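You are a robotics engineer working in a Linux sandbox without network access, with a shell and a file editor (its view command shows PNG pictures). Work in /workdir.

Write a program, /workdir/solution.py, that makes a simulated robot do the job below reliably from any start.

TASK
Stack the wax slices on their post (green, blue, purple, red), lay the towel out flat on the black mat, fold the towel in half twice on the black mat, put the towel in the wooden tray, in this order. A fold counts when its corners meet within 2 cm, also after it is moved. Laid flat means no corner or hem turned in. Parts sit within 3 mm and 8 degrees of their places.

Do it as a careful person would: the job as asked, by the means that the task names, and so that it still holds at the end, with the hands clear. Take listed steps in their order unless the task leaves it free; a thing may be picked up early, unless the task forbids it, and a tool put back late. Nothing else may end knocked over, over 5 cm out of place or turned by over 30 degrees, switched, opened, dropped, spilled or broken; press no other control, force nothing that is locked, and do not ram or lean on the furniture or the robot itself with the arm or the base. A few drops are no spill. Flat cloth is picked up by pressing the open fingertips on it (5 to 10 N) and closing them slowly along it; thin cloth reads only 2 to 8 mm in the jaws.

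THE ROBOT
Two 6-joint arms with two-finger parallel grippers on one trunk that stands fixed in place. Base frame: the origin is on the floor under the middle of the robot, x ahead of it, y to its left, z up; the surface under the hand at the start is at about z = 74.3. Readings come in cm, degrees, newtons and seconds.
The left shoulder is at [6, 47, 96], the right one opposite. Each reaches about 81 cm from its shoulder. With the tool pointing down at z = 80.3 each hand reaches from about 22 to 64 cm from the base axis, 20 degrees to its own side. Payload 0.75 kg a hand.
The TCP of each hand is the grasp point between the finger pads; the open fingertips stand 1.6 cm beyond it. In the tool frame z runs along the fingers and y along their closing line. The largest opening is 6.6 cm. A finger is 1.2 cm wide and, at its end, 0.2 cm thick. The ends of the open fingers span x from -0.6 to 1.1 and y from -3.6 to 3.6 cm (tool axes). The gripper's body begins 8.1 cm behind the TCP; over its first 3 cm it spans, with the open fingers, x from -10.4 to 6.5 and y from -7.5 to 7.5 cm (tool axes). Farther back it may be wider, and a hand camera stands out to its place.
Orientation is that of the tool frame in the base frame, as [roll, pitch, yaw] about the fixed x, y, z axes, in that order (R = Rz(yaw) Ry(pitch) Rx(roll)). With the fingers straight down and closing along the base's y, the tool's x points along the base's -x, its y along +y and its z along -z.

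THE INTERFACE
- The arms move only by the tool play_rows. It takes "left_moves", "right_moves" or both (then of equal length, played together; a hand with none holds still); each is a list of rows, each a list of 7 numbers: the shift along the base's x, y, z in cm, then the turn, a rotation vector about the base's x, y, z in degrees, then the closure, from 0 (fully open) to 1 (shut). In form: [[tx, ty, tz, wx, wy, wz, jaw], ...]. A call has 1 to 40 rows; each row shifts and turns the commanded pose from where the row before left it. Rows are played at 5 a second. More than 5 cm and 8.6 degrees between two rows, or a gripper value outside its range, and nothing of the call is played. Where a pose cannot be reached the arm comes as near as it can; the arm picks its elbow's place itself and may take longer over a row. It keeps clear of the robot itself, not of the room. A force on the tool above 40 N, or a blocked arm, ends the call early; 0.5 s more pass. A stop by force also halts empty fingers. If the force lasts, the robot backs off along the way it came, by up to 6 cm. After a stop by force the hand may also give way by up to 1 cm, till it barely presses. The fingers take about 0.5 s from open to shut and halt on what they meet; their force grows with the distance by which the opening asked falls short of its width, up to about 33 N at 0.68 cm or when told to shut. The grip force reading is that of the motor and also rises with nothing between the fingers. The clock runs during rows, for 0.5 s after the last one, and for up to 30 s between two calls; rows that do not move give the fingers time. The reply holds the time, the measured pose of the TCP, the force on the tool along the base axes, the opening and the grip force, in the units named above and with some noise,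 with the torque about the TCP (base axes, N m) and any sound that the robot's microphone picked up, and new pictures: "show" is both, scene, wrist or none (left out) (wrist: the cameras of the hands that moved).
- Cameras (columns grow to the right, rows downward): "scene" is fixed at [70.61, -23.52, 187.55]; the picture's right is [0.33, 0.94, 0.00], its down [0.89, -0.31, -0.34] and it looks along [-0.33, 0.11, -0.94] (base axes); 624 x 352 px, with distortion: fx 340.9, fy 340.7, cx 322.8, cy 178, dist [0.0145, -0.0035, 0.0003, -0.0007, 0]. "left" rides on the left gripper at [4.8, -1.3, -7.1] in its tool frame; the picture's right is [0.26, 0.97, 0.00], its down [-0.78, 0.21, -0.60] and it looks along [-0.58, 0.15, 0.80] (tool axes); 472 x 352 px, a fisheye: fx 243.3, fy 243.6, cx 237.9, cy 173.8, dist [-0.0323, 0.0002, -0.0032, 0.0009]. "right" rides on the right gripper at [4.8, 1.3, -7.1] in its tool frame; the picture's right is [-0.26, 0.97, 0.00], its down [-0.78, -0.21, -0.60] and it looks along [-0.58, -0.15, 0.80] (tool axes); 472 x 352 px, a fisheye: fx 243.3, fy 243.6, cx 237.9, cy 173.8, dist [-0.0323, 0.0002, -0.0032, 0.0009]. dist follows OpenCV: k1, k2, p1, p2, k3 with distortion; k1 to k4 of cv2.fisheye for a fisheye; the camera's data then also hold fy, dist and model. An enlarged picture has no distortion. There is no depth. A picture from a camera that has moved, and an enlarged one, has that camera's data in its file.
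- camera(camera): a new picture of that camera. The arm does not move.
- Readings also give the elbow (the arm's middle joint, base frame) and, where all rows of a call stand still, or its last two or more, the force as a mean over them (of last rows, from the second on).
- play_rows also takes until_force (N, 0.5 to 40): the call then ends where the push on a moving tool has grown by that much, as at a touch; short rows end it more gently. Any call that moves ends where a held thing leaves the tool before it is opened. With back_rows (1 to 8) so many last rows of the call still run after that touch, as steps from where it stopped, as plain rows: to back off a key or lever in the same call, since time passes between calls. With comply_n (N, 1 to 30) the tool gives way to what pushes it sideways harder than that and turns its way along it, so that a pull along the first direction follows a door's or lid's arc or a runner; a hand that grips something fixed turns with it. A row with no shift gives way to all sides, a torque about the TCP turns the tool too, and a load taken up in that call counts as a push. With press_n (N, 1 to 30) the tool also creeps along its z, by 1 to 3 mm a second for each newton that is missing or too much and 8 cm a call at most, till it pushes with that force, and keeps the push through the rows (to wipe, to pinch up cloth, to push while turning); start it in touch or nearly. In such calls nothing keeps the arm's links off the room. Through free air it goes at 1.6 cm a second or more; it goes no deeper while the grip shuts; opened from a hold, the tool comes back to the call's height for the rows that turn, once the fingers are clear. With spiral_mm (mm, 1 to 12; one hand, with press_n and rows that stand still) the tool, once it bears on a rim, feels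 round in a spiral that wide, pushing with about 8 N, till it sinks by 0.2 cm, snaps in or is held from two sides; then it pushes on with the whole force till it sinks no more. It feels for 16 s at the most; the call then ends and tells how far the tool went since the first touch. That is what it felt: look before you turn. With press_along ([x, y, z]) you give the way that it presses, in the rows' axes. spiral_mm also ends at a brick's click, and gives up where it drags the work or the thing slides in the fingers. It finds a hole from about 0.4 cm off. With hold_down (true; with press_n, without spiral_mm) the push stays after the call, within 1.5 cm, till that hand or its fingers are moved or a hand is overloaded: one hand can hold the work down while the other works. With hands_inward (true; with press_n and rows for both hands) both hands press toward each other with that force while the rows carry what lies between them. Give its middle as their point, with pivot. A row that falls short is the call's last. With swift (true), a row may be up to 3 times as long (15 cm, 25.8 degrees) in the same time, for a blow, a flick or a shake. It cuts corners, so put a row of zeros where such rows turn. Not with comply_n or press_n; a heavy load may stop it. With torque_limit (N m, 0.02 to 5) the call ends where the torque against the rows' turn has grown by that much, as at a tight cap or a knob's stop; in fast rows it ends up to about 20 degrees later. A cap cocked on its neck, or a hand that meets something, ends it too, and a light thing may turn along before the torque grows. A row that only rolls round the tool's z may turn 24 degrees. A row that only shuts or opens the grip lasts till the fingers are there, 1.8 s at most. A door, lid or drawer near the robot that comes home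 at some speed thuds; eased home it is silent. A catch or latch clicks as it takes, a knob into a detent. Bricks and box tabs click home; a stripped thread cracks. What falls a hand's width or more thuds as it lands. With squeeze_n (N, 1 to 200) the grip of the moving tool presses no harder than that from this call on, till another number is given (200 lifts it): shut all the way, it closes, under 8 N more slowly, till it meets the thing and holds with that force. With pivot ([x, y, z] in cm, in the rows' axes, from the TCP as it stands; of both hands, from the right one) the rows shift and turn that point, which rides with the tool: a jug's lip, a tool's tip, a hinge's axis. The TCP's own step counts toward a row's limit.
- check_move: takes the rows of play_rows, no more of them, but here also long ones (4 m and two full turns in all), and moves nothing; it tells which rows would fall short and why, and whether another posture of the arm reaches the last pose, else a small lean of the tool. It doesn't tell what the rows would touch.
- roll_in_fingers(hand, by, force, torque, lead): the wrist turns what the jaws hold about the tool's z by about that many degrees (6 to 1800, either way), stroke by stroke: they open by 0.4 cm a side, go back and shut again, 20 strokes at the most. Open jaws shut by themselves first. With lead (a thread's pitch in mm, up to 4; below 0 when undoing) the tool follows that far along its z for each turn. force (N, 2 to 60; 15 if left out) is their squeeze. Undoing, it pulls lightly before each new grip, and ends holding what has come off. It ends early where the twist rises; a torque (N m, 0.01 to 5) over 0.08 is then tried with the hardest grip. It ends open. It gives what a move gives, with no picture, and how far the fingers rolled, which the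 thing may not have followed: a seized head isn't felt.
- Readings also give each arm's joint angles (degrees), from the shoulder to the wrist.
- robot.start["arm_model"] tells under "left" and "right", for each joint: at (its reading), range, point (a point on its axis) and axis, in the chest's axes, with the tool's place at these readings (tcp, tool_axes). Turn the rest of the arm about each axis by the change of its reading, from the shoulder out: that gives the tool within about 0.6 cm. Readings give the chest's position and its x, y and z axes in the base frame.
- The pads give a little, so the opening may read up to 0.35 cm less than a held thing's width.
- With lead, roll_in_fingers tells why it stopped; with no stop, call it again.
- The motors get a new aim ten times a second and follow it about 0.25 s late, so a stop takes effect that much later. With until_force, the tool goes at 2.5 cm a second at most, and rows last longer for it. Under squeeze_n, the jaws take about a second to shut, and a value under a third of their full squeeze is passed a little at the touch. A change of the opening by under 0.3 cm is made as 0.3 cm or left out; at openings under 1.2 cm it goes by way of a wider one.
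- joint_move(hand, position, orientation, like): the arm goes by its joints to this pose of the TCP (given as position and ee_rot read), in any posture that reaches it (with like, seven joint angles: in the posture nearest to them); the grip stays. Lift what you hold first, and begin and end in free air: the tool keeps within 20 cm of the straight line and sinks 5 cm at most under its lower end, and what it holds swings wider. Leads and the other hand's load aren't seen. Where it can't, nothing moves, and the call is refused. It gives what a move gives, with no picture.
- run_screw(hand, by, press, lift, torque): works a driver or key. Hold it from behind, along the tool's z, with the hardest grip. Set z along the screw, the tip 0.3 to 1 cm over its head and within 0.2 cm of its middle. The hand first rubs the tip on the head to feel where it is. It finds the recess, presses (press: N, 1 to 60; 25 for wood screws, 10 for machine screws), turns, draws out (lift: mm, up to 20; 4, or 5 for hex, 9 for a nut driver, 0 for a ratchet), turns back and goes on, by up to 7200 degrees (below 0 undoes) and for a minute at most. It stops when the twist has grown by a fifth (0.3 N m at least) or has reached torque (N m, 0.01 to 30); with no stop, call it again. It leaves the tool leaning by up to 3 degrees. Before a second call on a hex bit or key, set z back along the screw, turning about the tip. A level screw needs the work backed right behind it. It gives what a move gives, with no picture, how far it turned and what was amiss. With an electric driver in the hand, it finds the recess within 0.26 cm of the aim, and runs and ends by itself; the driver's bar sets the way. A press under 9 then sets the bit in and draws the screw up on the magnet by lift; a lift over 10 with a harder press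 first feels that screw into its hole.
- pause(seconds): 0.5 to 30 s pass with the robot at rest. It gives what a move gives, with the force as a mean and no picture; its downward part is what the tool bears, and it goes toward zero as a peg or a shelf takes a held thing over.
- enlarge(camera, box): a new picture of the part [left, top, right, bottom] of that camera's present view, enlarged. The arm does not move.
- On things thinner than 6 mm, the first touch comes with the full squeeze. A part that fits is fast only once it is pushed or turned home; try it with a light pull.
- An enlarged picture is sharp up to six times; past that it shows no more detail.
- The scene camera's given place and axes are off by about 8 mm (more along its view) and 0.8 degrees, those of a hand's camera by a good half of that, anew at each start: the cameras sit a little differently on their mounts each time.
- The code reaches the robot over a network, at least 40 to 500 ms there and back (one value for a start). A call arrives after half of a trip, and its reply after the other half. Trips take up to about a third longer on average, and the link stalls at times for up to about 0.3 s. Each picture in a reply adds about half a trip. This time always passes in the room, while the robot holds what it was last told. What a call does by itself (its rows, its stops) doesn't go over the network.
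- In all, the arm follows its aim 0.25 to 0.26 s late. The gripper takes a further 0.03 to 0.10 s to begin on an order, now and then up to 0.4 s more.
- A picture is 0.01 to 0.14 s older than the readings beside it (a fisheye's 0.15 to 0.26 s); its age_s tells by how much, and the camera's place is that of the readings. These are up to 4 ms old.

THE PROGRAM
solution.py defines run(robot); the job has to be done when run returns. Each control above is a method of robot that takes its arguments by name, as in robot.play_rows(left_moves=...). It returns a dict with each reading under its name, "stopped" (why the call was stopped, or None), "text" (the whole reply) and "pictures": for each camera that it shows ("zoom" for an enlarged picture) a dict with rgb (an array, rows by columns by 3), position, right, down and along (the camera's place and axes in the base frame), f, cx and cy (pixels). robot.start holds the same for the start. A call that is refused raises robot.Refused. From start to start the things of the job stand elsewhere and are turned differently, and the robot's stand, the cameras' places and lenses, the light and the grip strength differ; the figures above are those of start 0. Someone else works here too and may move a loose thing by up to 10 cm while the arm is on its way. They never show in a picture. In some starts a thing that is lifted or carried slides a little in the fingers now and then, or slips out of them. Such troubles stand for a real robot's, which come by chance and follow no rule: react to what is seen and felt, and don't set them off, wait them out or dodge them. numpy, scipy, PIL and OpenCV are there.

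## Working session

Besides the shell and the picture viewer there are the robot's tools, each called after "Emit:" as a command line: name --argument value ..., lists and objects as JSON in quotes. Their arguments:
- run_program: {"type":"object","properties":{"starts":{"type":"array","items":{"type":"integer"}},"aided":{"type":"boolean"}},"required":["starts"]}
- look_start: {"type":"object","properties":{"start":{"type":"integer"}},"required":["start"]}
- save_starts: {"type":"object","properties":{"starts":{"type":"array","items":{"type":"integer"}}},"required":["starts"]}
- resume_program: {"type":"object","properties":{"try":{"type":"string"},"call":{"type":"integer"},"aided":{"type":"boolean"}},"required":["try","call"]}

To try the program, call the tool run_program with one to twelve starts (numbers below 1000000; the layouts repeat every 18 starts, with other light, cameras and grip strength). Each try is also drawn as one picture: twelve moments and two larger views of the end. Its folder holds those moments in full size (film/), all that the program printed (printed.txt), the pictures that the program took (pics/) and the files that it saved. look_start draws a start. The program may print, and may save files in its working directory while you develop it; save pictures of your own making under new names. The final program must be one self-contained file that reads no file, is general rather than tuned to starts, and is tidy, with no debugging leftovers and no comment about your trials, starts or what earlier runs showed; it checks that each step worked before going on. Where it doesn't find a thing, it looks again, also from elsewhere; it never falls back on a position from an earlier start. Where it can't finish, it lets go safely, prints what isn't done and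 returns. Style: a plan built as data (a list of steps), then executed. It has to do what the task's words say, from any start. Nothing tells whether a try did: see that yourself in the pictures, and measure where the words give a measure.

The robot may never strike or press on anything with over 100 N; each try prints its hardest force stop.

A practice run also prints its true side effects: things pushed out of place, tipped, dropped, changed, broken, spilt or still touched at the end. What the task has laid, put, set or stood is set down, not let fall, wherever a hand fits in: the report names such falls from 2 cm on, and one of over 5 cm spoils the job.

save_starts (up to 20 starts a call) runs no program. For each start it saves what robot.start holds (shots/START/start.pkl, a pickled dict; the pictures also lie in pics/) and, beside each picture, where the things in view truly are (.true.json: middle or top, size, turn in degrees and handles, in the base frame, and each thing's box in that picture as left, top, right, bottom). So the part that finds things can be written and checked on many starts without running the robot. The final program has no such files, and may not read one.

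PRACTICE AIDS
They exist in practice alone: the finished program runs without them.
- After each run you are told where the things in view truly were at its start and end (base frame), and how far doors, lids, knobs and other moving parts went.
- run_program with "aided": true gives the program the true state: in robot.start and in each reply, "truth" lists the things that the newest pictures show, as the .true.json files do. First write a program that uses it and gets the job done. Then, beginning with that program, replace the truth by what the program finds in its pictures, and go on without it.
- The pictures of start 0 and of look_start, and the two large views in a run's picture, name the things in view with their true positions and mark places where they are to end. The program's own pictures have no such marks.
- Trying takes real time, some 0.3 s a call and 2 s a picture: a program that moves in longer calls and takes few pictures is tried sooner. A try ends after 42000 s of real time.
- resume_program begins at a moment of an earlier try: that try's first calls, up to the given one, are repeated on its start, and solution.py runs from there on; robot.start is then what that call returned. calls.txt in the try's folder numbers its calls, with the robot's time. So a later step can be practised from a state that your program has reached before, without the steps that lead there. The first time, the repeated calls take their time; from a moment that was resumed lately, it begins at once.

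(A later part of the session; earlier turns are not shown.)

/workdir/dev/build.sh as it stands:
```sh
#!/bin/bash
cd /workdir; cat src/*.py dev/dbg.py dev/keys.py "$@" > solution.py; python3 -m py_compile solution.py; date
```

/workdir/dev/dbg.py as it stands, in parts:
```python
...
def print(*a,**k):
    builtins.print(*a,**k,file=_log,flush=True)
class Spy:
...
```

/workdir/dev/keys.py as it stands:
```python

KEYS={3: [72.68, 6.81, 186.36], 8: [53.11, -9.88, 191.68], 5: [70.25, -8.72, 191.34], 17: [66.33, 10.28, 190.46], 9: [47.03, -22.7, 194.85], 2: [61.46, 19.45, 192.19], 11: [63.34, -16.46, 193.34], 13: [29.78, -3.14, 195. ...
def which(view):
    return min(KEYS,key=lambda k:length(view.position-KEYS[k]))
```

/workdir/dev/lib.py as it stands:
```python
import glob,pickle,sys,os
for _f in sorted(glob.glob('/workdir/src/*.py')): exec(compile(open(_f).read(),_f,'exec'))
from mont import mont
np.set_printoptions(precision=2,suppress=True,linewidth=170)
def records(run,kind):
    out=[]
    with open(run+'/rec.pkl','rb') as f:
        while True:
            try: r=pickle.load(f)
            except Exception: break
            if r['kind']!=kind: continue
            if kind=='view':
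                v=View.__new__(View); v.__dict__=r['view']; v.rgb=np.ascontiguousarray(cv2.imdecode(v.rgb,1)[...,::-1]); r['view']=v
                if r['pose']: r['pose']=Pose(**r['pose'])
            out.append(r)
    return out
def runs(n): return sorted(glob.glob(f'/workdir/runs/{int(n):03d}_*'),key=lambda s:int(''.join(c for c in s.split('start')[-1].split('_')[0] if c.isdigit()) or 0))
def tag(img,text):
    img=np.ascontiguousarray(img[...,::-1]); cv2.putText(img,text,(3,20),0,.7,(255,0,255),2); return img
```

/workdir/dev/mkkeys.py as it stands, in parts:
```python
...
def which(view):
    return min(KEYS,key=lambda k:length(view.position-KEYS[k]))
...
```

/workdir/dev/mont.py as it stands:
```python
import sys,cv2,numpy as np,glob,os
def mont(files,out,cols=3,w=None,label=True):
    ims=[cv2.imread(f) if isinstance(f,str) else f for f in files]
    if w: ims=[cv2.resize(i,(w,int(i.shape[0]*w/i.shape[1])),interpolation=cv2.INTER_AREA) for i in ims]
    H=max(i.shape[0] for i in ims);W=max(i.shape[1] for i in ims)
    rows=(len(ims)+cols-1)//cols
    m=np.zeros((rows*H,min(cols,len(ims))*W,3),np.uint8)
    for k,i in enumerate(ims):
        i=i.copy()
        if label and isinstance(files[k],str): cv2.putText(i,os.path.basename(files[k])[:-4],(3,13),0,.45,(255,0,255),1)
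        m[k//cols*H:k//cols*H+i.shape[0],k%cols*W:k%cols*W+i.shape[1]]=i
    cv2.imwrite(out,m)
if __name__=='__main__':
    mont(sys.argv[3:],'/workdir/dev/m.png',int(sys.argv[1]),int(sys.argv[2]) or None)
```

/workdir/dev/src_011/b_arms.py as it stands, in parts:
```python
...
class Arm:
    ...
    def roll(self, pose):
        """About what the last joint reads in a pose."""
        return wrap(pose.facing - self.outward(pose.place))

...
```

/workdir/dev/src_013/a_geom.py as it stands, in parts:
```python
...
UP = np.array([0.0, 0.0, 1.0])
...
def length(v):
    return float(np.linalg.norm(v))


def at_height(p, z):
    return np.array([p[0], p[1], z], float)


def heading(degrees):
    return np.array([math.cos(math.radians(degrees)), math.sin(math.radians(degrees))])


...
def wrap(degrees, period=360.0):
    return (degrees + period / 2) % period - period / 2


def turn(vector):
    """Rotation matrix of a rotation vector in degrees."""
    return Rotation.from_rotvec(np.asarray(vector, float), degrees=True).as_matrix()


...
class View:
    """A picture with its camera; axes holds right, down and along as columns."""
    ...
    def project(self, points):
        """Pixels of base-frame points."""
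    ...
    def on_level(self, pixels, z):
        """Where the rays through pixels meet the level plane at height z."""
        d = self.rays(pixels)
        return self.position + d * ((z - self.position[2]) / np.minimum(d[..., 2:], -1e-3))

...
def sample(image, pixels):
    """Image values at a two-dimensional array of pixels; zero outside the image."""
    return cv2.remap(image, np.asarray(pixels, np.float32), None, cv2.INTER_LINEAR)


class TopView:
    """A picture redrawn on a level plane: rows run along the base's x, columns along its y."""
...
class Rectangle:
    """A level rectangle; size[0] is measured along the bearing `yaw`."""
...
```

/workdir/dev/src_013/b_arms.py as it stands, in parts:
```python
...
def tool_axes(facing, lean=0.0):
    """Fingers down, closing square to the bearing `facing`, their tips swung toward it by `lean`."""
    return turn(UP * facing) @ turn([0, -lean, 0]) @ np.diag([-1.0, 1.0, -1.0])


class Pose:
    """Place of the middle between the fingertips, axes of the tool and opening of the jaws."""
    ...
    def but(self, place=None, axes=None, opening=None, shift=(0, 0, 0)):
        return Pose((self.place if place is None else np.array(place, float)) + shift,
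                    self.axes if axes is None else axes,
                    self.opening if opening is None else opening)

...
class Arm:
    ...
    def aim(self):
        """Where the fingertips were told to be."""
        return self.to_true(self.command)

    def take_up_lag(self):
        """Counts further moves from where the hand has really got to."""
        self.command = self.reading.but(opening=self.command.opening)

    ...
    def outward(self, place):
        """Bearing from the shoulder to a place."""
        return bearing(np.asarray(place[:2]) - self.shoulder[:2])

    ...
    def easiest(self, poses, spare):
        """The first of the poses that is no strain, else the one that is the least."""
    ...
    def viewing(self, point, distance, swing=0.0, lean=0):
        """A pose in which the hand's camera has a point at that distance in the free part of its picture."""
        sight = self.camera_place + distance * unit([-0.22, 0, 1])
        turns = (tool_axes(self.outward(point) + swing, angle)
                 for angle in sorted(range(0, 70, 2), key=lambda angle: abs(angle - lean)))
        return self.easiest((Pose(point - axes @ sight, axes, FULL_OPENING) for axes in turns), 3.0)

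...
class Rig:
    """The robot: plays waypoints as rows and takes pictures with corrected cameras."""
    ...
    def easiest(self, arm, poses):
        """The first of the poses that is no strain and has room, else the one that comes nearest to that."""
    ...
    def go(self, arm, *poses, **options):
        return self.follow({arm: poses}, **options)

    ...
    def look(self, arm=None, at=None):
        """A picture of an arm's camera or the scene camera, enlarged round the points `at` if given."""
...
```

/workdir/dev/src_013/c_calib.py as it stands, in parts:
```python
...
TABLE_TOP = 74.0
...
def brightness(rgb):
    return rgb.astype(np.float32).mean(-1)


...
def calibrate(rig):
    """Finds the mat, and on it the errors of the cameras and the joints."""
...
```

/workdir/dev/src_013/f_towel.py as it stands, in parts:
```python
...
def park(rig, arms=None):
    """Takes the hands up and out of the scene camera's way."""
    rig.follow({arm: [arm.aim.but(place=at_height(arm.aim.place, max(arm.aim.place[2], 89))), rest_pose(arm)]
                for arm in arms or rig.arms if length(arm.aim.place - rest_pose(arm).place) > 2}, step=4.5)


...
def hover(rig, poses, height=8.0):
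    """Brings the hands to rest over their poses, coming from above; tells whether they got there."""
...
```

```bash
cd /workdir && cp -r src dev/src_013 && git mv 2>/dev/null; mv src/e_outline.py src/d_outline.py && cat > src/e_slices.py <<'EOF'


# ---------------------------------------------------------------- seeing the slices and their post

SLICE_RADIUS, SLICE_HEIGHT = 1.45, 1.2
FOOT_RADIUS, FOOT_RIM, POST_HEIGHT = 3.8, 0.9, 9.5

# hue in degrees, radius of the bore, and height over the table of the step that it rests on
Slice = namedtuple("Slice", "colour hue bore seat")
SLICES = (Slice("green", 137, 1.12, 1.2), Slice("blue", 222, 1.0, 3.0),
          Slice("purple", 277, 0.88, 4.8), Slice("red", 2, 0.76, 6.6))


def patches_of(view, wax):
    """The borders, as pixels, of each patch that has a slice's colour; its outer border comes first."""
    hue, saturation, value = cv2.split(cv2.cvtColor(cv2.GaussianBlur(np.float32(view.rgb), (0, 0), 0.9),
                                                    cv2.COLOR_RGB2HSV))
    mask = (np.abs(wrap(hue - wax.hue)) < (14 if wax.colour == "red" else 25)) & (saturation * value > 0.28 * value + 6)
    borders, family = cv2.findContours(np.uint8(mask), cv2.RETR_CCOMP, cv2.CHAIN_APPROX_NONE)
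    return [[border[:, 0] for border in (outer, *itertools.compress(borders, family[0, :, 3] == i))]
            for i, outer in enumerate(borders) if family[0, i, 3] < 0 and len(outer) > 16]


def silhouette_misfit(view, pixels, wax, middle, axes):
    """How far (cm) the rays through pixels miss grazing a slice."""
    rays, eye = view.rays(pixels) @ axes, (view.position - middle) @ axes
    top, bottom = (eye[:2] + rays[:, :2] * (z - eye[2]) / rays[:, 2:] for z in (SLICE_HEIGHT / 2, -SLICE_HEIGHT / 2))
    down = bottom - top
    nearest = top + np.clip(-(top * down).sum(1) / ((down ** 2).sum(1) + 1e-9), 0, 1)[:, None] * down
    return np.maximum(np.hypot(*nearest.T) - SLICE_RADIUS, wax.bore - np.maximum(np.hypot(*top.T), np.hypot(*bottom.T)))


Sighting = namedtuple("Sighting", "middle tilt match")


def slice_in(view, wax, z, doubt=0.3):
    """The slice in a picture, its middle at about height z, or None; match is the share of its border that fits."""
    sightings = []
    for borders in patches_of(view, wax):
        rim, pixels = view.on_level(borders[0], z), np.vstack(borders)
        centre, radius = cv2.minEnclosingCircle(np.float32(rim[:, :2]))
        if not 0.6 * SLICE_RADIUS < radius < 1.9 * SLICE_RADIUS:
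            continue
        guess = at_height(centre, z)
        noise = max(length(guess - view.position) / view.focal[0], 0.02)

        def misfit(x):
            return np.r_[silhouette_misfit(view, pixels, wax, guess + x[:3], turn([*x[3:], 0])) / noise,
                         np.repeat(x[2:] / [doubt, 15, 15], 8)]

        x = np.zeros(5)
        for scale in (5, 1):
            x = least_squares(misfit, x, loss="cauchy", f_scale=scale, x_scale=[1, 1, 1, 30, 30]).x
        sightings.append(Sighting(guess + x[:3], np.r_[x[3:], 0], np.mean(np.abs(misfit(x)[:len(pixels)]) < 1.5)))
    return max((s for s in sightings if s.match > 0.4), key=lambda s: s.match, default=None)


def find_post(view, low, high):
    """Where a dark disc of the size of the post's foot stands on the bright table, or None."""
    cell = 0.2
    top = TopView(view, low, high, TABLE_TOP + FOOT_RIM, cell)
    shade = np.log(np.float32(top.rgb.max(-1)) + 10)
    x, y = np.meshgrid(*[np.arange(-25, 26) * cell] * 2)
    away, sector = np.hypot(x, y) - FOOT_RADIUS, np.degrees(np.arctan2(y, x)) % 360 // 30
    contrasts = []
    for i in range(12):
        outer, inner = ((sector == i) & (np.abs(away - offset) < 0.3) for offset in (0.5, -0.4))
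        contrasts.append(np.clip(cv2.filter2D(shade, -1, np.float32(outer / outer.sum() - inner / inner.sum())), 0, 0.3))
    score = np.mean(contrasts, 0) * top.seen
    return at_height(top.xy.reshape(-1, 2)[score.argmax()], TABLE_TOP) if score.max() > 0.19 else None


def fit_post(view, foot):
    """The middle of the post's underside from the rim of its foot, given roughly, or None."""
    shade = np.log(cv2.GaussianBlur(brightness(view.rgb), (0, 0), 0.8) + 10)
    spokes = np.array([at_height(heading(angle), 0) for angle in range(0, 360, 3)])
    rough = middle = foot + FOOT_RIM * UP
    for reach in (1.2, 0.5, 0.2):
        radii = FOOT_RADIUS + np.arange(-reach, reach, 0.01)
        outer, inner = (sample(shade, view.project(middle + spokes[:, None] * (radii + offset)[:, None]))
                        for offset in (0.06, -0.06))
        rise = (outer - inner) * (inner > 2)
        good = rise.max(1) > 0.2
        pixels = view.project(middle + spokes * radii[rise.argmax(1), None])[good]

        def misfit(x):
            return np.r_[np.linalg.norm(view.on_level(pixels, x[2]) - x, axis=1) - FOOT_RADIUS, 0.05 * (x - rough)]

        middle = least_squares(misfit, middle, loss="cauchy", f_scale=reach / 8).x
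    return middle - FOOT_RIM * UP if np.sum(np.abs(misfit(middle)) < 0.05) > 40 else None
EOF
cd dev && cat > t_ring.py <<'EOF'
from lib import *
import json,time
def load(p):
    d=json.load(open(p+'.json')); d['rgb']=cv2.imread(p+'.png')[...,::-1]; return View(d)
for f in ('004_left','005_zoom','006_zoom','002_zoom','003_zoom'):
    v=load('/workdir/runs/002_start0/pics/'+f); t=time.time()
    p=find_post(v,(15,5),(60,65)); print(f,p,p is not None and fit_post(v,p))
    for w in SLICES: print('  ',w.colour,slice_in(v,w,74.6))
    print(time.time()-t)
for r in runs(13)+runs(12)[4:]:
    x=records(r,'view')[0]; v=x['view']; T=x['truth']; p=find_post(v,(15,5),(70,70))
    out=[]
    for w,o in zip(SLICES,T['rings']):
        s=slice_in(v,w,74.6); out.append(s and f"{(s.middle-o['centre'])[:2]} {s.match:.2f}")
    print(r[-7:],p is not None and (p-T['stepped ring post']['centre'])[:2],*out,T['rings'][0]['size'],T['stepped ring post']['size'])
EOF
python3 t_ring.py
```

```text
004_left [26.4 20.6 74. ] [26.3  20.72 73.68]
   green Sighting(middle=array([37.13, 21.28, 71.7 ]), tilt=array([ -4.78, -14.95,   0.  ]), match=np.float64(1.0))
   blue Sighting(middle=array([35.29, 31.72, 71.39]), tilt=array([ 3.51, -6.61,  0.  ]), match=np.float64(1.0))
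   purple Sighting(middle=array([36.93, 38.39, 74.58]), tilt=array([ 14.25, -15.19,   0.  ]), match=np.float64(0.7419354838709677))
   red Sighting(middle=array([25.89, 37.5 , 71.5 ]), tilt=array([4.04, 0.79, 0.  ]), match=np.float64(1.0))
0.2939572334289551
005_zoom [59.8 30.6 74. ] None
   green Sighting(middle=array([37.5 , 22.09, 72.68]), tilt=array([ -1.24, -12.36,   0.  ]), match=np.float64(0.9067357512953368))
   blue Sighting(middle=array([35.58, 32.32, 72.4 ]), tilt=array([ 2.17, -3.85,  0.  ]), match=np.float64(0.9886363636363636))
   purple Sighting(middle=array([37.62, 39.21, 74.58]), tilt=array([ 12.83, -15.65,   0.  ]), match=np.float64(0.8227848101265823))
   red Sighting(middle=array([26.31, 37.84, 72.68]), tilt=array([ 1.65, -0.1 ,  0.  ]), match=np.float64(1.0))
0.21546697616577148
006_zoom [27.  21.2 74. ] [26.82 21.4  74.28]
   green None
   blue None
   purple None
   red None
0.11461973190307617
002_zoom [26.2 22.6 74. ] [28.8  19.93 80.69]
   green None
   blue Sighting(middle=array([33.15, 35.69, 68.29]), tilt=array([5.8 , 4.11, 0.  ]), match=np.float64(0.655688622754491))
   purple None
   red None
0.20036745071411133
003_zoom [26.2 22.6 74. ] [26.05 22.79 73.22]
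   green Sighting(middle=array([35.5 , 23.14, 73.65]), tilt=array([21.  , 16.08,  0.  ]), match=np.float64(0.7709251101321586))
   blue Sighting(middle=array([35.03, 32.69, 74.43]), tilt=array([5.11, 5.04, 0.  ]), match=np.float64(0.6875))
   purple Sighting(middle=array([38.98, 40.2 , 74.48]), tilt=array([13.08,  9.31,  0.  ]), match=np.float64(0.5721153846153846))
   red Sighting(middle=array([26.84, 38.97, 74.46]), tilt=array([2.48, 0.82, 0.  ]), match=np.float64(0.9553072625698324))
0.6553890705108643
_start0 [-0.7  0.3] None None None [-1.28  0.76] 1.00 [2.9, 2.9, 1.2] [7.6, 7.6, 9.5]
_start1 [-0.4  0.6] None None None [-0.7   0.86] 1.00 [2.9, 2.9, 1.2] [7.6, 7.6, 9.5]
_start2 [-0.9  0.1] None None None [-0.85 -0.23] 1.00 [2.9, 2.9, 1.2] [7.6, 7.6, 9.5]
_start3 [-10.2 -15.3] None [1.32 0.71] 1.00 [1.27 0.27] 0.98 [1.45 0.65] 1.00 [2.9, 2.9, 1.2] [7.6, 7.6, 9.5]
_start4 [-1.4 -1.8] None [-1.28 -1.48] 1.00 [-1.59 -1.93] 1.00 [-1.19 -1.98] 0.97 [2.9, 2.9, 1.2] [7.6, 7.6, 9.5]
_start6 [-0.4 -0.7] None None None [ 8.87 52.6 ] 1.00 [2.9, 2.9, 1.2] [7.6, 7.6, 9.5]
_start7 [2.3 0.8] None None None None [2.9, 2.9, 1.2] [7.6, 7.6, 9.5]
_start8 [ 0.7 -0.6] None None None [ 0.47 -0.56] 1.00 [2.9, 2.9, 1.2] [7.6, 7.6, 9.5]
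_start9 [-1.  -1.3] None None None [-1.59 -1.29] 0.91 [2.9, 2.9, 1.2] [7.6, 7.6, 9.5]
start11 [1.4 0.4] None None None [1.45 0.71] 1.00 [2.9, 2.9, 1.2] [7.6, 7.6, 9.5]
start13 [-0.8  1. ] None [-1.    1.28] 1.00 [-0.57  1.9 ] 1.00 [-0.94  1.45] 1.00 [2.9, 2.9, 1.2] [7.6, 7.6, 9.5]
start16 [-0.2  0. ] None [0.23 0.12] 1.00 None [-0.06  0.4 ] 1.00 [2.9, 2.9, 1.2] [7.6, 7.6, 9.5]
_start5 [-0.6 -0.5] None [-1.2  -0.35] 1.00 None [-0.63 -0.29] 1.00 [2.9, 2.9, 1.2] [7.6, 7.6, 9.5]
_start6 [-0.4 -0.7] None None None [ 5.48 52.86] 1.00 [2.9, 2.9, 1.2] [7.6, 7.6, 9.5]
_start7 [2.3 0.8] None None None None [2.9, 2.9, 1.2] [7.6, 7.6, 9.5]
_start8 [ 0.7 -0.6] None None None [ 0.47 -0.56] 1.00 [2.9, 2.9, 1.2] [7.6, 7.6, 9.5]
start10 [ 0.1 -0.2] None None [ 0.29 -0.29] 1.00 [ 2.48 36.25] 1.00 [2.9, 2.9, 1.2] [7.6, 7.6, 9.5]
start11 [1.4 0.4] None None None [1.45 0.71] 1.00 [2.9, 2.9, 1.2] [7.6, 7.6, 9.5]
start14 [ 0.1 -0.1] None [ 0.24 -0.6 ] 1.00 [-0.18  0.4 ] 0.97 [ 0.23 -0.84] 1.00 [2.9, 2.9, 1.2] [7.6, 7.6, 9.5]
start16 [-0.2  0. ] None [0.23 0.12] 1.00 None [-0.06  0.4 ] 1.00 [2.9, 2.9, 1.2] [7.6, 7.6, 9.5]
```

```bash
cd /workdir && cat > dev/e11.py <<'EOF'
def around(p,r,h=0): return [p+[a,b,z] for a in (-r,r) for b in (-r,r) for z in (0,h)]
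def tpost(): return np.array(TRUTH['stepped ring post']['centre'])-[0,0,4.72]
def tring(near):
    o=min(TRUTH['rings'],key=lambda o:length(o['centre']-near)); return np.array(o['centre']),o['tilt']
def see(rig,arm,wax,label):
    held=arm.pose.place+.5*UP
    v=rig.look(arm,at=around(held,2.0)+around(tpost()+UP,4.4))
    r,tilt=tring(held); p=tpost()
    s=slice_in(v,wax,held[2]); f=fit_post(v,p)
    print('SEE',label,wax.colour,'ring-post',r-p,'tilt',tilt,'post',p,TRUTH['stepped ring post']['tilt'],'inhand',(r-arm.pose.place)@arm.pose.axes,'| vis',s and f is not None and s.middle-f,s and s.tilt,s and round(s.match,2))
    return r-p
def run(robot):
    robot=Spy(robot); rig=Rig(robot); n=which(rig.lenses['scene']); arm=rig.left
    calibrate(rig); print('mat'); park(rig)
    rig.look(at=[at_height(rig.mat.middle+[a,b],74) for a in (-27,8) for b in (20,62)])
    places=[np.array(o['centre']) for o in TRUTH['rings']]
    rig.go(arm,*[arm.viewing(np.mean(places+[tpost()],0),32)]*3); rig.look(arm)
    squeeze=(8,14,25)[n%3]
    for k,(wax,place) in enumerate(zip(SLICES,places)):
        print('STEP',wax.colour)
        rig.obstacles['post']=np.array([tpost()+z*UP for z in (2,4,6,8,9.5)]+[tpost()+at_height(3.8*heading(a),1.2) for a in range(0,360,20)])
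        if 'washing tub' in TRUTH:
            t=TRUTH['washing tub']; R=Rectangle(t['centre'],(21,21),t['yaw'])
            rig.obstacles['tub']=np.array([at_height(a+(b-a)*s,79) for a,b in zip(R.corners,np.roll(R.corners,1,0)) for s in np.linspace(0,1,12)])
        for attempt in range(3):
            pose=rig.easiest(arm,(Pose(at_height(place,74.3),tool_axes(arm.outward(place)+s),5.2) for s in sorted(range(-135,136,15),key=abs)))
            hover(rig,{arm:pose},9); rig.look(arm); new,_=tring(place)
            if length(new-place)>1: print('MOVED',place,new); place=new; continue
            goal=pose
            for h in (2.2,0):
                rig.go(arm,*[goal.but(shift=h*UP)]*2,step=2.5); arm.take_up_lag()
                v=rig.look(arm,at=around(place,3.2)); s=slice_in(v,wax,74.6); print('PRE',h,place,tring(place),s)
                if s: goal=goal.but(place=at_height(s.middle,74.3))
            rig.go(arm,*[arm.aim.but(opening=0)]*2,squeeze_n=squeeze)
            rig.look(arm,at=around(place,3.2))
            if arm.reading.opening>2: break
            place=tring(place)[0]
        p=tpost(); over=Pose(p+14*UP,tool_axes(arm.outward(p)),0)
        rig.go(arm,arm.aim.but(shift=3*UP),arm.aim.but(shift=13*UP),over,over,over,step=3); arm.take_up_lag()
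        off=see(rig,arm,wax,'high')
        def move(height,**o):
            goal=over.but(place=arm.pose.place-off+(height+.6)*UP)
            st=rig.go(arm,goal,goal,**o); arm.take_up_lag(); return st
        for i in range(4):
            move(10.9-.2*i,step=1.5); off=see(rig,arm,wax,'tip')
            if length(off[:2])<.12: break
        for height in (8.2,6.2,4.2,2.2,0.6):
            st=move(height,step=.5,until_force=9); off=see(rig,arm,wax,f'down{height}')
            for tries in range(3):
                if off[2]-.6<height+.5 or off[2]-.6<(2.2,4.1,6.1,8.1)[k]: break
                if (n//3+tries)%2: rig.go(arm,*[arm.aim]*3,press_n=4,spiral_mm=3)
                else: rig.go(arm,*[arm.aim.but(shift=at_height(.45*heading(a),0)) for a in (0,180,0,90,270,90)],arm.aim,step=.3,press_n=3)
                arm.take_up_lag(); off=see(rig,arm,wax,'spiral' if (n//3+tries)%2 else 'wiggle')
            if off[2]-.6>height+.5: break
        rig.go(arm,arm.aim.but(shift=.2*UP),*[arm.aim.but(opening=4.6,shift=.3*UP)]*3)
        see(rig,arm,wax,'open')
        rig.go(arm,*[arm.aim.but(place=at_height(arm.aim.place,87))]*2,step=3)
        rig.look(arm,at=around(tpost(),4.4,9.5))
        side=Pose(at_height(tpost()[:2]-5*heading(over.facing),86.5),tool_axes(over.facing,25),6.6)
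        rig.go(arm,side,side,side); rig.look(arm,at=around(tpost(),4.4,9.5))
        print('END',wax.colour,[(np.array(o['centre'])-tpost(),o['tilt']) for o in TRUTH['rings']],tpost())
    rig.go(arm,*[arm.viewing(tpost()+4*UP,22,0,56)]*3); rig.look(arm,at=around(tpost(),4.4,9.5))
    park(rig); rig.look(at=around(tpost(),4.4,9.5))
EOF
dev/build.sh dev/e11.py && sed -i 's/truth=\[dict(name=.towel.,own_corners=c.round(1).tolist())\])/truth=[dict(name="towel",own_corners=c.round(1).tolist())])/' dev/mock.py && python3 -W ignore dev/mock.py 0 3 16
```

```text
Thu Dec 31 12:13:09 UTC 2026
0 done 1 297.0
3 done 1 286.6
REACH 16 1 left [ 36.68 -19.98 127.22] -64 -0.9
16 done 1 310.8
```

Emit:
run_program --starts '[0,1,2,3,6,7,8,10,13,17]' --aided true

```text
start 0: the program ran to its end; ended at 169 s after 137 calls; force stops 0; side effects: none; picture: runs/014_start0/film.png
truly, at the start (base frame, cm): stepped ring post middle [26.9, 22.3, 78.7], turned 158.0 degrees; wax ring slice middle [36.7, 22.1, 74.6], turned -35.0 degrees; wax ring slice middle [36.1, 31.9, 74.6], turned -65.0 degrees; wax ring slice middle [40.1, 39.3, 74.6], turned 171.0 degrees; wax ring slice middle [28.0, 38.2, 74.6], turned -97.0 degrees; towel middle [58.0, 34.2, 76.0], its own corners [[52.7, 45.3, 78.3], [48.8, 29.0, 79.6], [64.9, 23.2, 78.2], [69.0, 41.7, 74.7]], 38% lying open; black mat top [48.5, -5.0, 74.3], turned -90.0 degrees; wooden tray top [48.5, -46.0, 74.5], turned -98.0 degrees; washing tub middle [58.2, 34.2, 76.5], turned -101.0 degrees
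truly, at the end (base frame, cm): stepped ring post middle [26.9, 22.4, 78.7], turned 158.0 degrees; wax ring slice middle [26.9, 22.4, 76.1], turned -68.0 degrees; wax ring slice middle [26.9, 22.4, 77.9], turned -95.0 degrees; wax ring slice middle [26.9, 22.4, 79.7], turned 136.0 degrees; wax ring slice middle [26.9, 22.4, 81.5], turned -124.0 degrees; towel middle [58.0, 34.2, 76.0], its own corners [[52.7, 45.3, 78.3], [48.8, 29.0, 79.6], [64.9, 23.2, 78.2], [69.0, 41.7, 74.7]], 38% lying open; black mat top [48.5, -5.0, 74.3], turned -90.0 degrees; wooden tray top [48.5, -46.0, 74.5], turned -98.0 degrees; wooden tray middle [48.5, -46.0, 75.2], turned -98.0 degrees; red tape gun middle [44.9, 78.5, 76.9], turned 10.0 degrees

start 1: the program ran to its end; ended at 145 s after 134 calls; force stops 0; side effects: none; picture: runs/014_start1/film.png
truly, at the start (base frame, cm): stepped ring post middle [40.6, 28.2, 78.7], turned 93.0 degrees; wax ring slice middle [38.7, 52.4, 74.6], turned 159.0 degrees; wax ring slice middle [34.0, 38.8, 74.6], turned -140.0 degrees; wax ring slice middle [35.9, 46.5, 74.6], turned 55.0 degrees; wax ring slice middle [42.6, 42.0, 74.6], turned 164.0 degrees; towel middle [65.2, 38.6, 76.0], its own corners [[54.7, 45.0, 78.3], [60.4, 29.2, 79.6], [77.0, 33.1, 78.2], [70.4, 50.8, 74.7]], 38% lying open; black mat top [53.5, 0.0, 74.3], turned -90.0 degrees; wooden tray top [47.7, -40.9, 74.5], turned -100.0 degrees
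truly, at the end (base frame, cm): stepped ring post middle [40.4, 28.3, 78.7], turned 93.0 degrees; wax ring slice middle [40.4, 28.3, 76.1], turned 121.0 degrees; wax ring slice middle [40.3, 28.3, 77.9], turned -165.0 degrees; wax ring slice middle [40.3, 28.3, 79.7], turned 26.0 degrees; wax ring slice middle [40.4, 28.3, 81.5], turned 138.0 degrees; towel middle [65.2, 38.6, 76.0], its own corners [[54.7, 45.0, 78.3], [60.4, 29.2, 79.6], [77.0, 33.1, 78.2], [70.4, 50.8, 74.7]], 38% lying open; black mat top [53.5, 0.0, 74.3], turned -90.0 degrees; wooden tray top [47.7, -40.9, 74.5], turned -100.0 degrees; wooden tray middle [47.7, -40.9, 75.2], turned -100.0 degrees; red tape gun middle [49.9, 83.5, 76.9], turned 10.0 degrees

start 2: the program ran to its end; ended at 178 s after 140 calls; force stops 0; side effects: none; picture: runs/014_start2/film.png
truly, at the start (base frame, cm): stepped ring post middle [38.9, 26.3, 78.7], turned 0.0 degrees; wax ring slice middle [45.3, 42.4, 74.6], turned 171.0 degrees; wax ring slice middle [39.1, 48.8, 74.6], turned 129.0 degrees; wax ring slice middle [30.4, 25.7, 74.6], turned -126.0 degrees; wax ring slice middle [39.8, 34.8, 74.6], turned 164.0 degrees; towel middle [62.5, 30.8, 76.0], its own corners [[55.5, 40.9, 78.3], [54.2, 24.2, 79.6], [70.9, 20.9, 78.2], [72.3, 39.8, 74.7]], 38% lying open; black mat top [53.5, -5.0, 74.3], turned -90.0 degrees; wooden tray top [50.4, -45.8, 74.5], turned -95.0 degrees
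truly, at the end (base frame, cm): stepped ring post middle [38.9, 26.2, 78.7], turned 1.0 degrees; wax ring slice middle [38.9, 26.2, 76.1], turned 137.0 degrees; wax ring slice middle [38.9, 26.2, 77.9], turned 97.0 degrees; wax ring slice middle [38.9, 26.3, 79.7], turned 1.0 degrees; wax ring slice middle [38.9, 26.3, 81.5], turned 63.0 degrees; towel middle [62.5, 30.8, 76.0], its own corners [[55.5, 40.9, 78.3], [54.2, 24.2, 79.6], [70.9, 20.9, 78.2], [72.3, 39.8, 74.7]], 38% lying open; black mat top [53.5, -5.0, 74.3], turned -90.0 degrees; wooden tray top [50.4, -45.8, 74.5], turned -95.0 degrees; wooden tray middle [50.4, -45.8, 75.2], turned -95.0 degrees; red tape gun middle [49.9, 78.5, 76.9], turned 10.0 degrees

start 3: the program ran to its end; ended at 145 s after 142 calls; force stops 0; side effects: none; picture: runs/014_start3/film.png
truly, at the start (base frame, cm): stepped ring post middle [32.0, 20.3, 78.7], turned -123.0 degrees; wax ring slice middle [38.8, 35.0, 74.6], turned -143.0 degrees; wax ring slice middle [27.4, 40.8, 74.6], turned -116.0 degrees; wax ring slice middle [30.6, 34.8, 74.6], turned -62.0 degrees; wax ring slice middle [34.6, 29.0, 74.6], turned 113.0 degrees; towel middle [55.2, 28.1, 76.0], its own corners [[49.0, 38.8, 78.3], [46.4, 22.2, 79.6], [62.8, 17.6, 78.2], [65.6, 36.4, 74.7]], 38% lying open; black mat top [48.5, -10.0, 74.3], turned -90.0 degrees; wooden tray top [40.7, -48.4, 74.5], turned -76.0 degrees; washing tub middle [55.4, 28.1, 76.5], turned -97.0 degrees
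truly, at the end (base frame, cm): stepped ring post middle [32.0, 20.2, 78.7], turned -123.0 degrees; wax ring slice middle [32.0, 20.2, 76.1], turned -171.0 degrees; wax ring slice middle [32.0, 20.1, 77.9], turned -153.0 degrees; wax ring slice middle [32.0, 20.1, 79.7], turned -89.0 degrees; wax ring slice middle [32.0, 20.2, 81.5], turned 89.0 degrees; towel middle [55.2, 28.1, 76.0], its own corners [[49.0, 38.8, 78.3], [46.4, 22.2, 79.6], [62.8, 17.6, 78.2], [65.6, 36.4, 74.7]], 38% lying open; black mat top [48.5, -10.0, 74.3], turned -90.0 degrees; wooden tray top [40.7, -48.4, 74.5], turned -76.0 degrees; wooden tray middle [40.7, -48.4, 75.2], turned -76.0 degrees; red tape gun middle [44.9, 73.5, 76.9], turned 10.0 degrees

start 6: the program ran to its end; ended at 170 s after 142 calls; force stops 0; side effects: none; picture: runs/014_start6/film.png
truly, at the start (base frame, cm): stepped ring post middle [34.8, 27.1, 78.7], turned -86.0 degrees; wax ring slice middle [38.7, 43.4, 74.6], turned 118.0 degrees; wax ring slice middle [30.4, 45.9, 74.6], turned -50.0 degrees; wax ring slice middle [38.3, 37.3, 74.6], turned 42.0 degrees; wax ring slice middle [26.5, 22.1, 74.6], turned 29.0 degrees; towel middle [54.8, 32.9, 76.0], its own corners [[47.0, 42.4, 78.3], [47.1, 25.6, 79.6], [64.0, 23.7, 78.2], [63.8, 42.7, 74.7]], 38% lying open; black mat top [48.5, -5.0, 74.3], turned -90.0 degrees; wooden tray top [46.3, -43.2, 74.5], turned -86.0 degrees; washing tub middle [55.0, 32.9, 76.5], turned -88.0 degrees
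truly, at the end (base frame, cm): stepped ring post middle [34.6, 27.2, 78.7], turned -86.0 degrees; wax ring slice middle [34.6, 27.2, 76.1], turned 90.0 degrees; wax ring slice middle [34.6, 27.2, 77.9], turned -81.0 degrees; wax ring slice middle [34.6, 27.2, 79.7], turned 24.0 degrees; wax ring slice middle [34.6, 27.2, 81.5], turned 43.0 degrees; towel middle [54.8, 32.9, 76.0], its own corners [[47.0, 42.4, 78.3], [47.1, 25.6, 79.6], [64.0, 23.7, 78.2], [63.8, 42.7, 74.7]], 38% lying open; black mat top [48.5, -5.0, 74.3], turned -90.0 degrees; wooden tray top [46.3, -43.2, 74.5], turned -86.0 degrees; wooden tray middle [46.3, -43.2, 75.2], turned -86.0 degrees; red tape gun middle [44.9, 78.5, 76.9], turned 10.0 degrees

start 7: the program ran to its end; ended at 145 s after 146 calls; force stops 0; side effects: none; picture: runs/014_start7/film.png
truly, at the start (base frame, cm): stepped ring post middle [28.7, 19.0, 78.7], turned -78.0 degrees; wax ring slice middle [34.4, 41.5, 74.6], turned 149.0 degrees; wax ring slice middle [37.3, 30.6, 74.6], turned -170.0 degrees; wax ring slice middle [31.5, 33.7, 74.6], turned -9.0 degrees; wax ring slice middle [39.8, 22.0, 74.6], turned -68.0 degrees; towel middle [56.2, 27.8, 76.0], its own corners [[50.4, 38.6, 78.3], [47.3, 22.1, 79.6], [63.6, 17.0, 78.2], [66.9, 35.7, 74.7]], 38% lying open; black mat top [48.5, -10.0, 74.3], turned -90.0 degrees; wooden tray top [53.3, -49.6, 74.5], turned -71.0 degrees; washing tub middle [56.4, 27.8, 76.5], turned -99.0 degrees; red tape gun middle [44.9, 73.5, 76.9], turned 10.0 degrees
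truly, at the end (base frame, cm): stepped ring post middle [28.7, 19.0, 78.7], turned -78.0 degrees; wax ring slice middle [28.7, 19.0, 76.1], turned 110.0 degrees; wax ring slice middle [28.7, 19.0, 77.9], turned 167.0 degrees; wax ring slice middle [28.7, 19.0, 79.7], turned -37.0 degrees; wax ring slice middle [28.7, 19.0, 81.5], turned -154.0 degrees; towel middle [56.2, 27.8, 76.0], its own corners [[50.4, 38.6, 78.3], [47.3, 22.1, 79.6], [63.6, 17.0, 78.2], [66.9, 35.7, 74.7]], 38% lying open; black mat top [48.5, -10.0, 74.3], turned -90.0 degrees; wooden tray top [53.3, -49.6, 74.5], turned -71.0 degrees; red tape gun middle [44.9, 73.5, 76.9], turned 10.0 degrees; wooden tray middle [53.3, -49.6, 75.2], turned -71.0 degrees

start 8: the program ran to its end; ended at 143 s after 140 calls; force stops 0; side effects: none; picture: runs/014_start8/film.png
truly, at the start (base frame, cm): stepped ring post middle [34.1, 28.8, 78.7], turned -85.0 degrees; wax ring slice middle [28.9, 42.5, 74.6], turned 179.0 degrees; wax ring slice middle [38.4, 51.4, 74.6], turned 84.0 degrees; wax ring slice middle [34.7, 40.7, 74.6], turned -142.0 degrees; wax ring slice middle [30.6, 50.2, 74.6], turned 107.0 degrees; towel middle [54.2, 36.4, 76.0], its own corners [[45.7, 45.3, 78.3], [47.1, 28.6, 79.6], [64.2, 28.0, 78.2], [62.4, 46.9, 74.7]], 38% lying open; black mat top [48.5, 0.0, 74.3], turned -90.0 degrees; wooden tray top [43.8, -38.3, 74.5], turned -90.0 degrees; washing tub middle [54.4, 36.4, 76.5], turned -83.0 degrees
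truly, at the end (base frame, cm): stepped ring post middle [34.1, 28.9, 78.7], turned -85.0 degrees; wax ring slice middle [34.1, 28.9, 76.1], turned 159.0 degrees; wax ring slice middle [34.1, 28.9, 77.9], turned 61.0 degrees; wax ring slice middle [34.1, 28.8, 79.7], turned -164.0 degrees; wax ring slice middle [34.1, 28.8, 81.5], turned 68.0 degrees; towel middle [54.2, 36.4, 76.0], its own corners [[45.7, 45.3, 78.3], [47.1, 28.6, 79.6], [64.2, 28.0, 78.2], [62.4, 46.9, 74.7]], 38% lying open; black mat top [48.5, 0.0, 74.3], turned -90.0 degrees; wooden tray top [43.8, -38.3, 74.5], turned -90.0 degrees; wooden tray middle [43.8, -38.3, 75.2], turned -90.0 degrees; red tape gun middle [44.9, 83.5, 76.9], turned 10.0 degrees; washing tub middle [54.4, 36.4, 76.5], turned -83.0 degrees

start 10: the program ran to its end; ended at 364 s after 169 calls; force stops 0; side effects: none; picture: runs/014_start10/film.png
truly, at the start (base frame, cm): stepped ring post middle [29.3, 25.4, 78.7], turned -85.0 degrees; wax ring slice middle [38.6, 33.2, 74.6], turned 136.0 degrees; wax ring slice middle [34.9, 17.5, 74.6], turned -54.0 degrees; wax ring slice middle [29.0, 41.6, 74.6], turned 6.0 degrees; wax ring slice middle [29.2, 33.3, 74.6], turned -96.0 degrees; towel middle [55.5, 30.4, 76.0], its own corners [[51.7, 42.1, 78.3], [45.6, 26.5, 79.6], [60.7, 18.5, 78.2], [67.4, 36.2, 74.7]], 38% lying open; black mat top [48.5, -10.0, 74.3], turned -90.0 degrees; wooden tray top [40.3, -49.1, 74.5], turned -82.0 degrees; washing tub middle [55.6, 30.3, 76.5], turned -109.0 degrees
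truly, at the end (base frame, cm): stepped ring post middle [31.1, 24.2, 78.7], turned -85.0 degrees; wax ring slice middle [39.3, 29.0, 74.6], turned -156.0 degrees; wax ring slice middle [31.1, 24.1, 82.7], turned -55.0 degrees; wax ring slice middle [38.9, 26.0, 74.6], turned -120.0 degrees; wax ring slice middle [31.1, 24.2, 81.5], turned 111.0 degrees; towel middle [55.5, 30.4, 76.0], its own corners [[51.7, 42.1, 78.3], [45.6, 26.5, 79.6], [60.7, 18.5, 78.2], [67.4, 36.2, 74.7]], 38% lying open; black mat top [48.5, -10.0, 74.3], turned -90.0 degrees; wooden tray top [40.3, -49.1, 74.5], turned -82.0 degrees; wooden tray middle [40.3, -49.1, 75.2], turned -82.0 degrees; red tape gun middle [44.9, 73.5, 76.9], turned 10.0 degrees

start 13: the program ran to its end; ended at 150 s after 142 calls; force stops 0; side effects: none; picture: runs/014_start13/film.png
truly, at the start (base frame, cm): stepped ring post middle [32.4, 34.6, 78.7], turned -72.0 degrees; wax ring slice middle [27.8, 25.7, 74.6], turned 138.0 degrees; wax ring slice middle [40.7, 46.0, 74.6], turned 146.0 degrees; wax ring slice middle [41.9, 52.5, 74.6], turned -12.0 degrees; wax ring slice middle [26.1, 51.6, 74.6], turned -177.0 degrees; towel middle [60.7, 38.4, 76.0], its own corners [[57.9, 50.4, 78.3], [50.5, 35.3, 79.6], [64.9, 26.1, 78.2], [73.0, 43.2, 74.7]], 38% lying open; black mat top [48.5, 0.0, 74.3], turned -90.0 degrees; wooden tray top [42.2, -40.5, 74.5], turned -115.0 degrees; washing tub middle [60.8, 38.3, 76.5], turned -114.0 degrees
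truly, at the end (base frame, cm): stepped ring post middle [32.3, 34.7, 78.7], turned -72.0 degrees; wax ring slice middle [32.4, 34.6, 76.1], turned 157.0 degrees; wax ring slice middle [32.3, 34.7, 77.9], turned 119.0 degrees; wax ring slice middle [32.3, 34.7, 79.7], turned -58.0 degrees; wax ring slice middle [32.3, 34.7, 81.5], turned 141.0 degrees; towel middle [60.7, 38.4, 76.0], its own corners [[57.9, 50.4, 78.3], [50.5, 35.3, 79.6], [64.9, 26.1, 78.2], [73.0, 43.2, 74.7]], 38% lying open; black mat top [48.5, 0.0, 74.3], turned -90.0 degrees; wooden tray top [42.2, -40.5, 74.5], turned -115.0 degrees; wooden tray middle [42.2, -40.5, 75.2], turned -115.0 degrees; red tape gun middle [44.9, 83.5, 76.9], turned 10.0 degrees

start 17: the program ran to its end; ended at 166 s after 136 calls; force stops 0; side effects: none; picture: runs/014_start17/film.png
truly, at the start (base frame, cm): stepped ring post middle [32.5, 19.4, 78.7], turned -95.0 degrees; wax ring slice middle [38.5, 30.2, 74.6], turned -107.0 degrees; wax ring slice middle [29.6, 42.2, 74.6], turned -106.0 degrees; wax ring slice middle [32.3, 26.9, 74.6], turned -93.0 degrees; wax ring slice middle [31.4, 33.5, 74.6], turned 43.0 degrees; towel middle [60.5, 28.3, 76.0], its own corners [[52.1, 37.2, 78.3], [53.3, 20.5, 79.6], [70.3, 19.7, 78.2], [68.8, 38.6, 74.7]], 38% lying open; black mat top [48.5, -10.0, 74.3], turned -90.0 degrees; wooden tray top [46.2, -49.3, 74.5], turned -79.0 degrees; washing tub middle [60.7, 28.3, 76.5], turned -84.0 degrees; red tape gun middle [44.9, 73.5, 76.9], turned 10.0 degrees
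truly, at the end (base frame, cm): stepped ring post middle [32.3, 19.6, 78.7], turned -95.0 degrees; wax ring slice middle [32.3, 19.6, 76.1], turned -124.0 degrees; wax ring slice middle [32.3, 19.6, 77.9], turned -145.0 degrees; wax ring slice middle [32.3, 19.6, 79.7], turned 122.0 degrees; wax ring slice middle [32.3, 19.6, 81.5], turned 28.0 degrees; towel middle [60.5, 28.3, 76.0], its own corners [[52.1, 37.2, 78.3], [53.3, 20.5, 79.6], [70.3, 19.7, 78.2], [68.8, 38.6, 74.7]], 38% lying open; black mat top [48.5, -10.0, 74.3], turned -90.0 degrees; wooden tray top [46.2, -49.3, 74.5], turned -79.0 degrees; red tape gun middle [44.9, 73.5, 76.9], turned 10.0 degrees; wooden tray middle [46.2, -49.3, 75.2], turned -79.0 degrees
```

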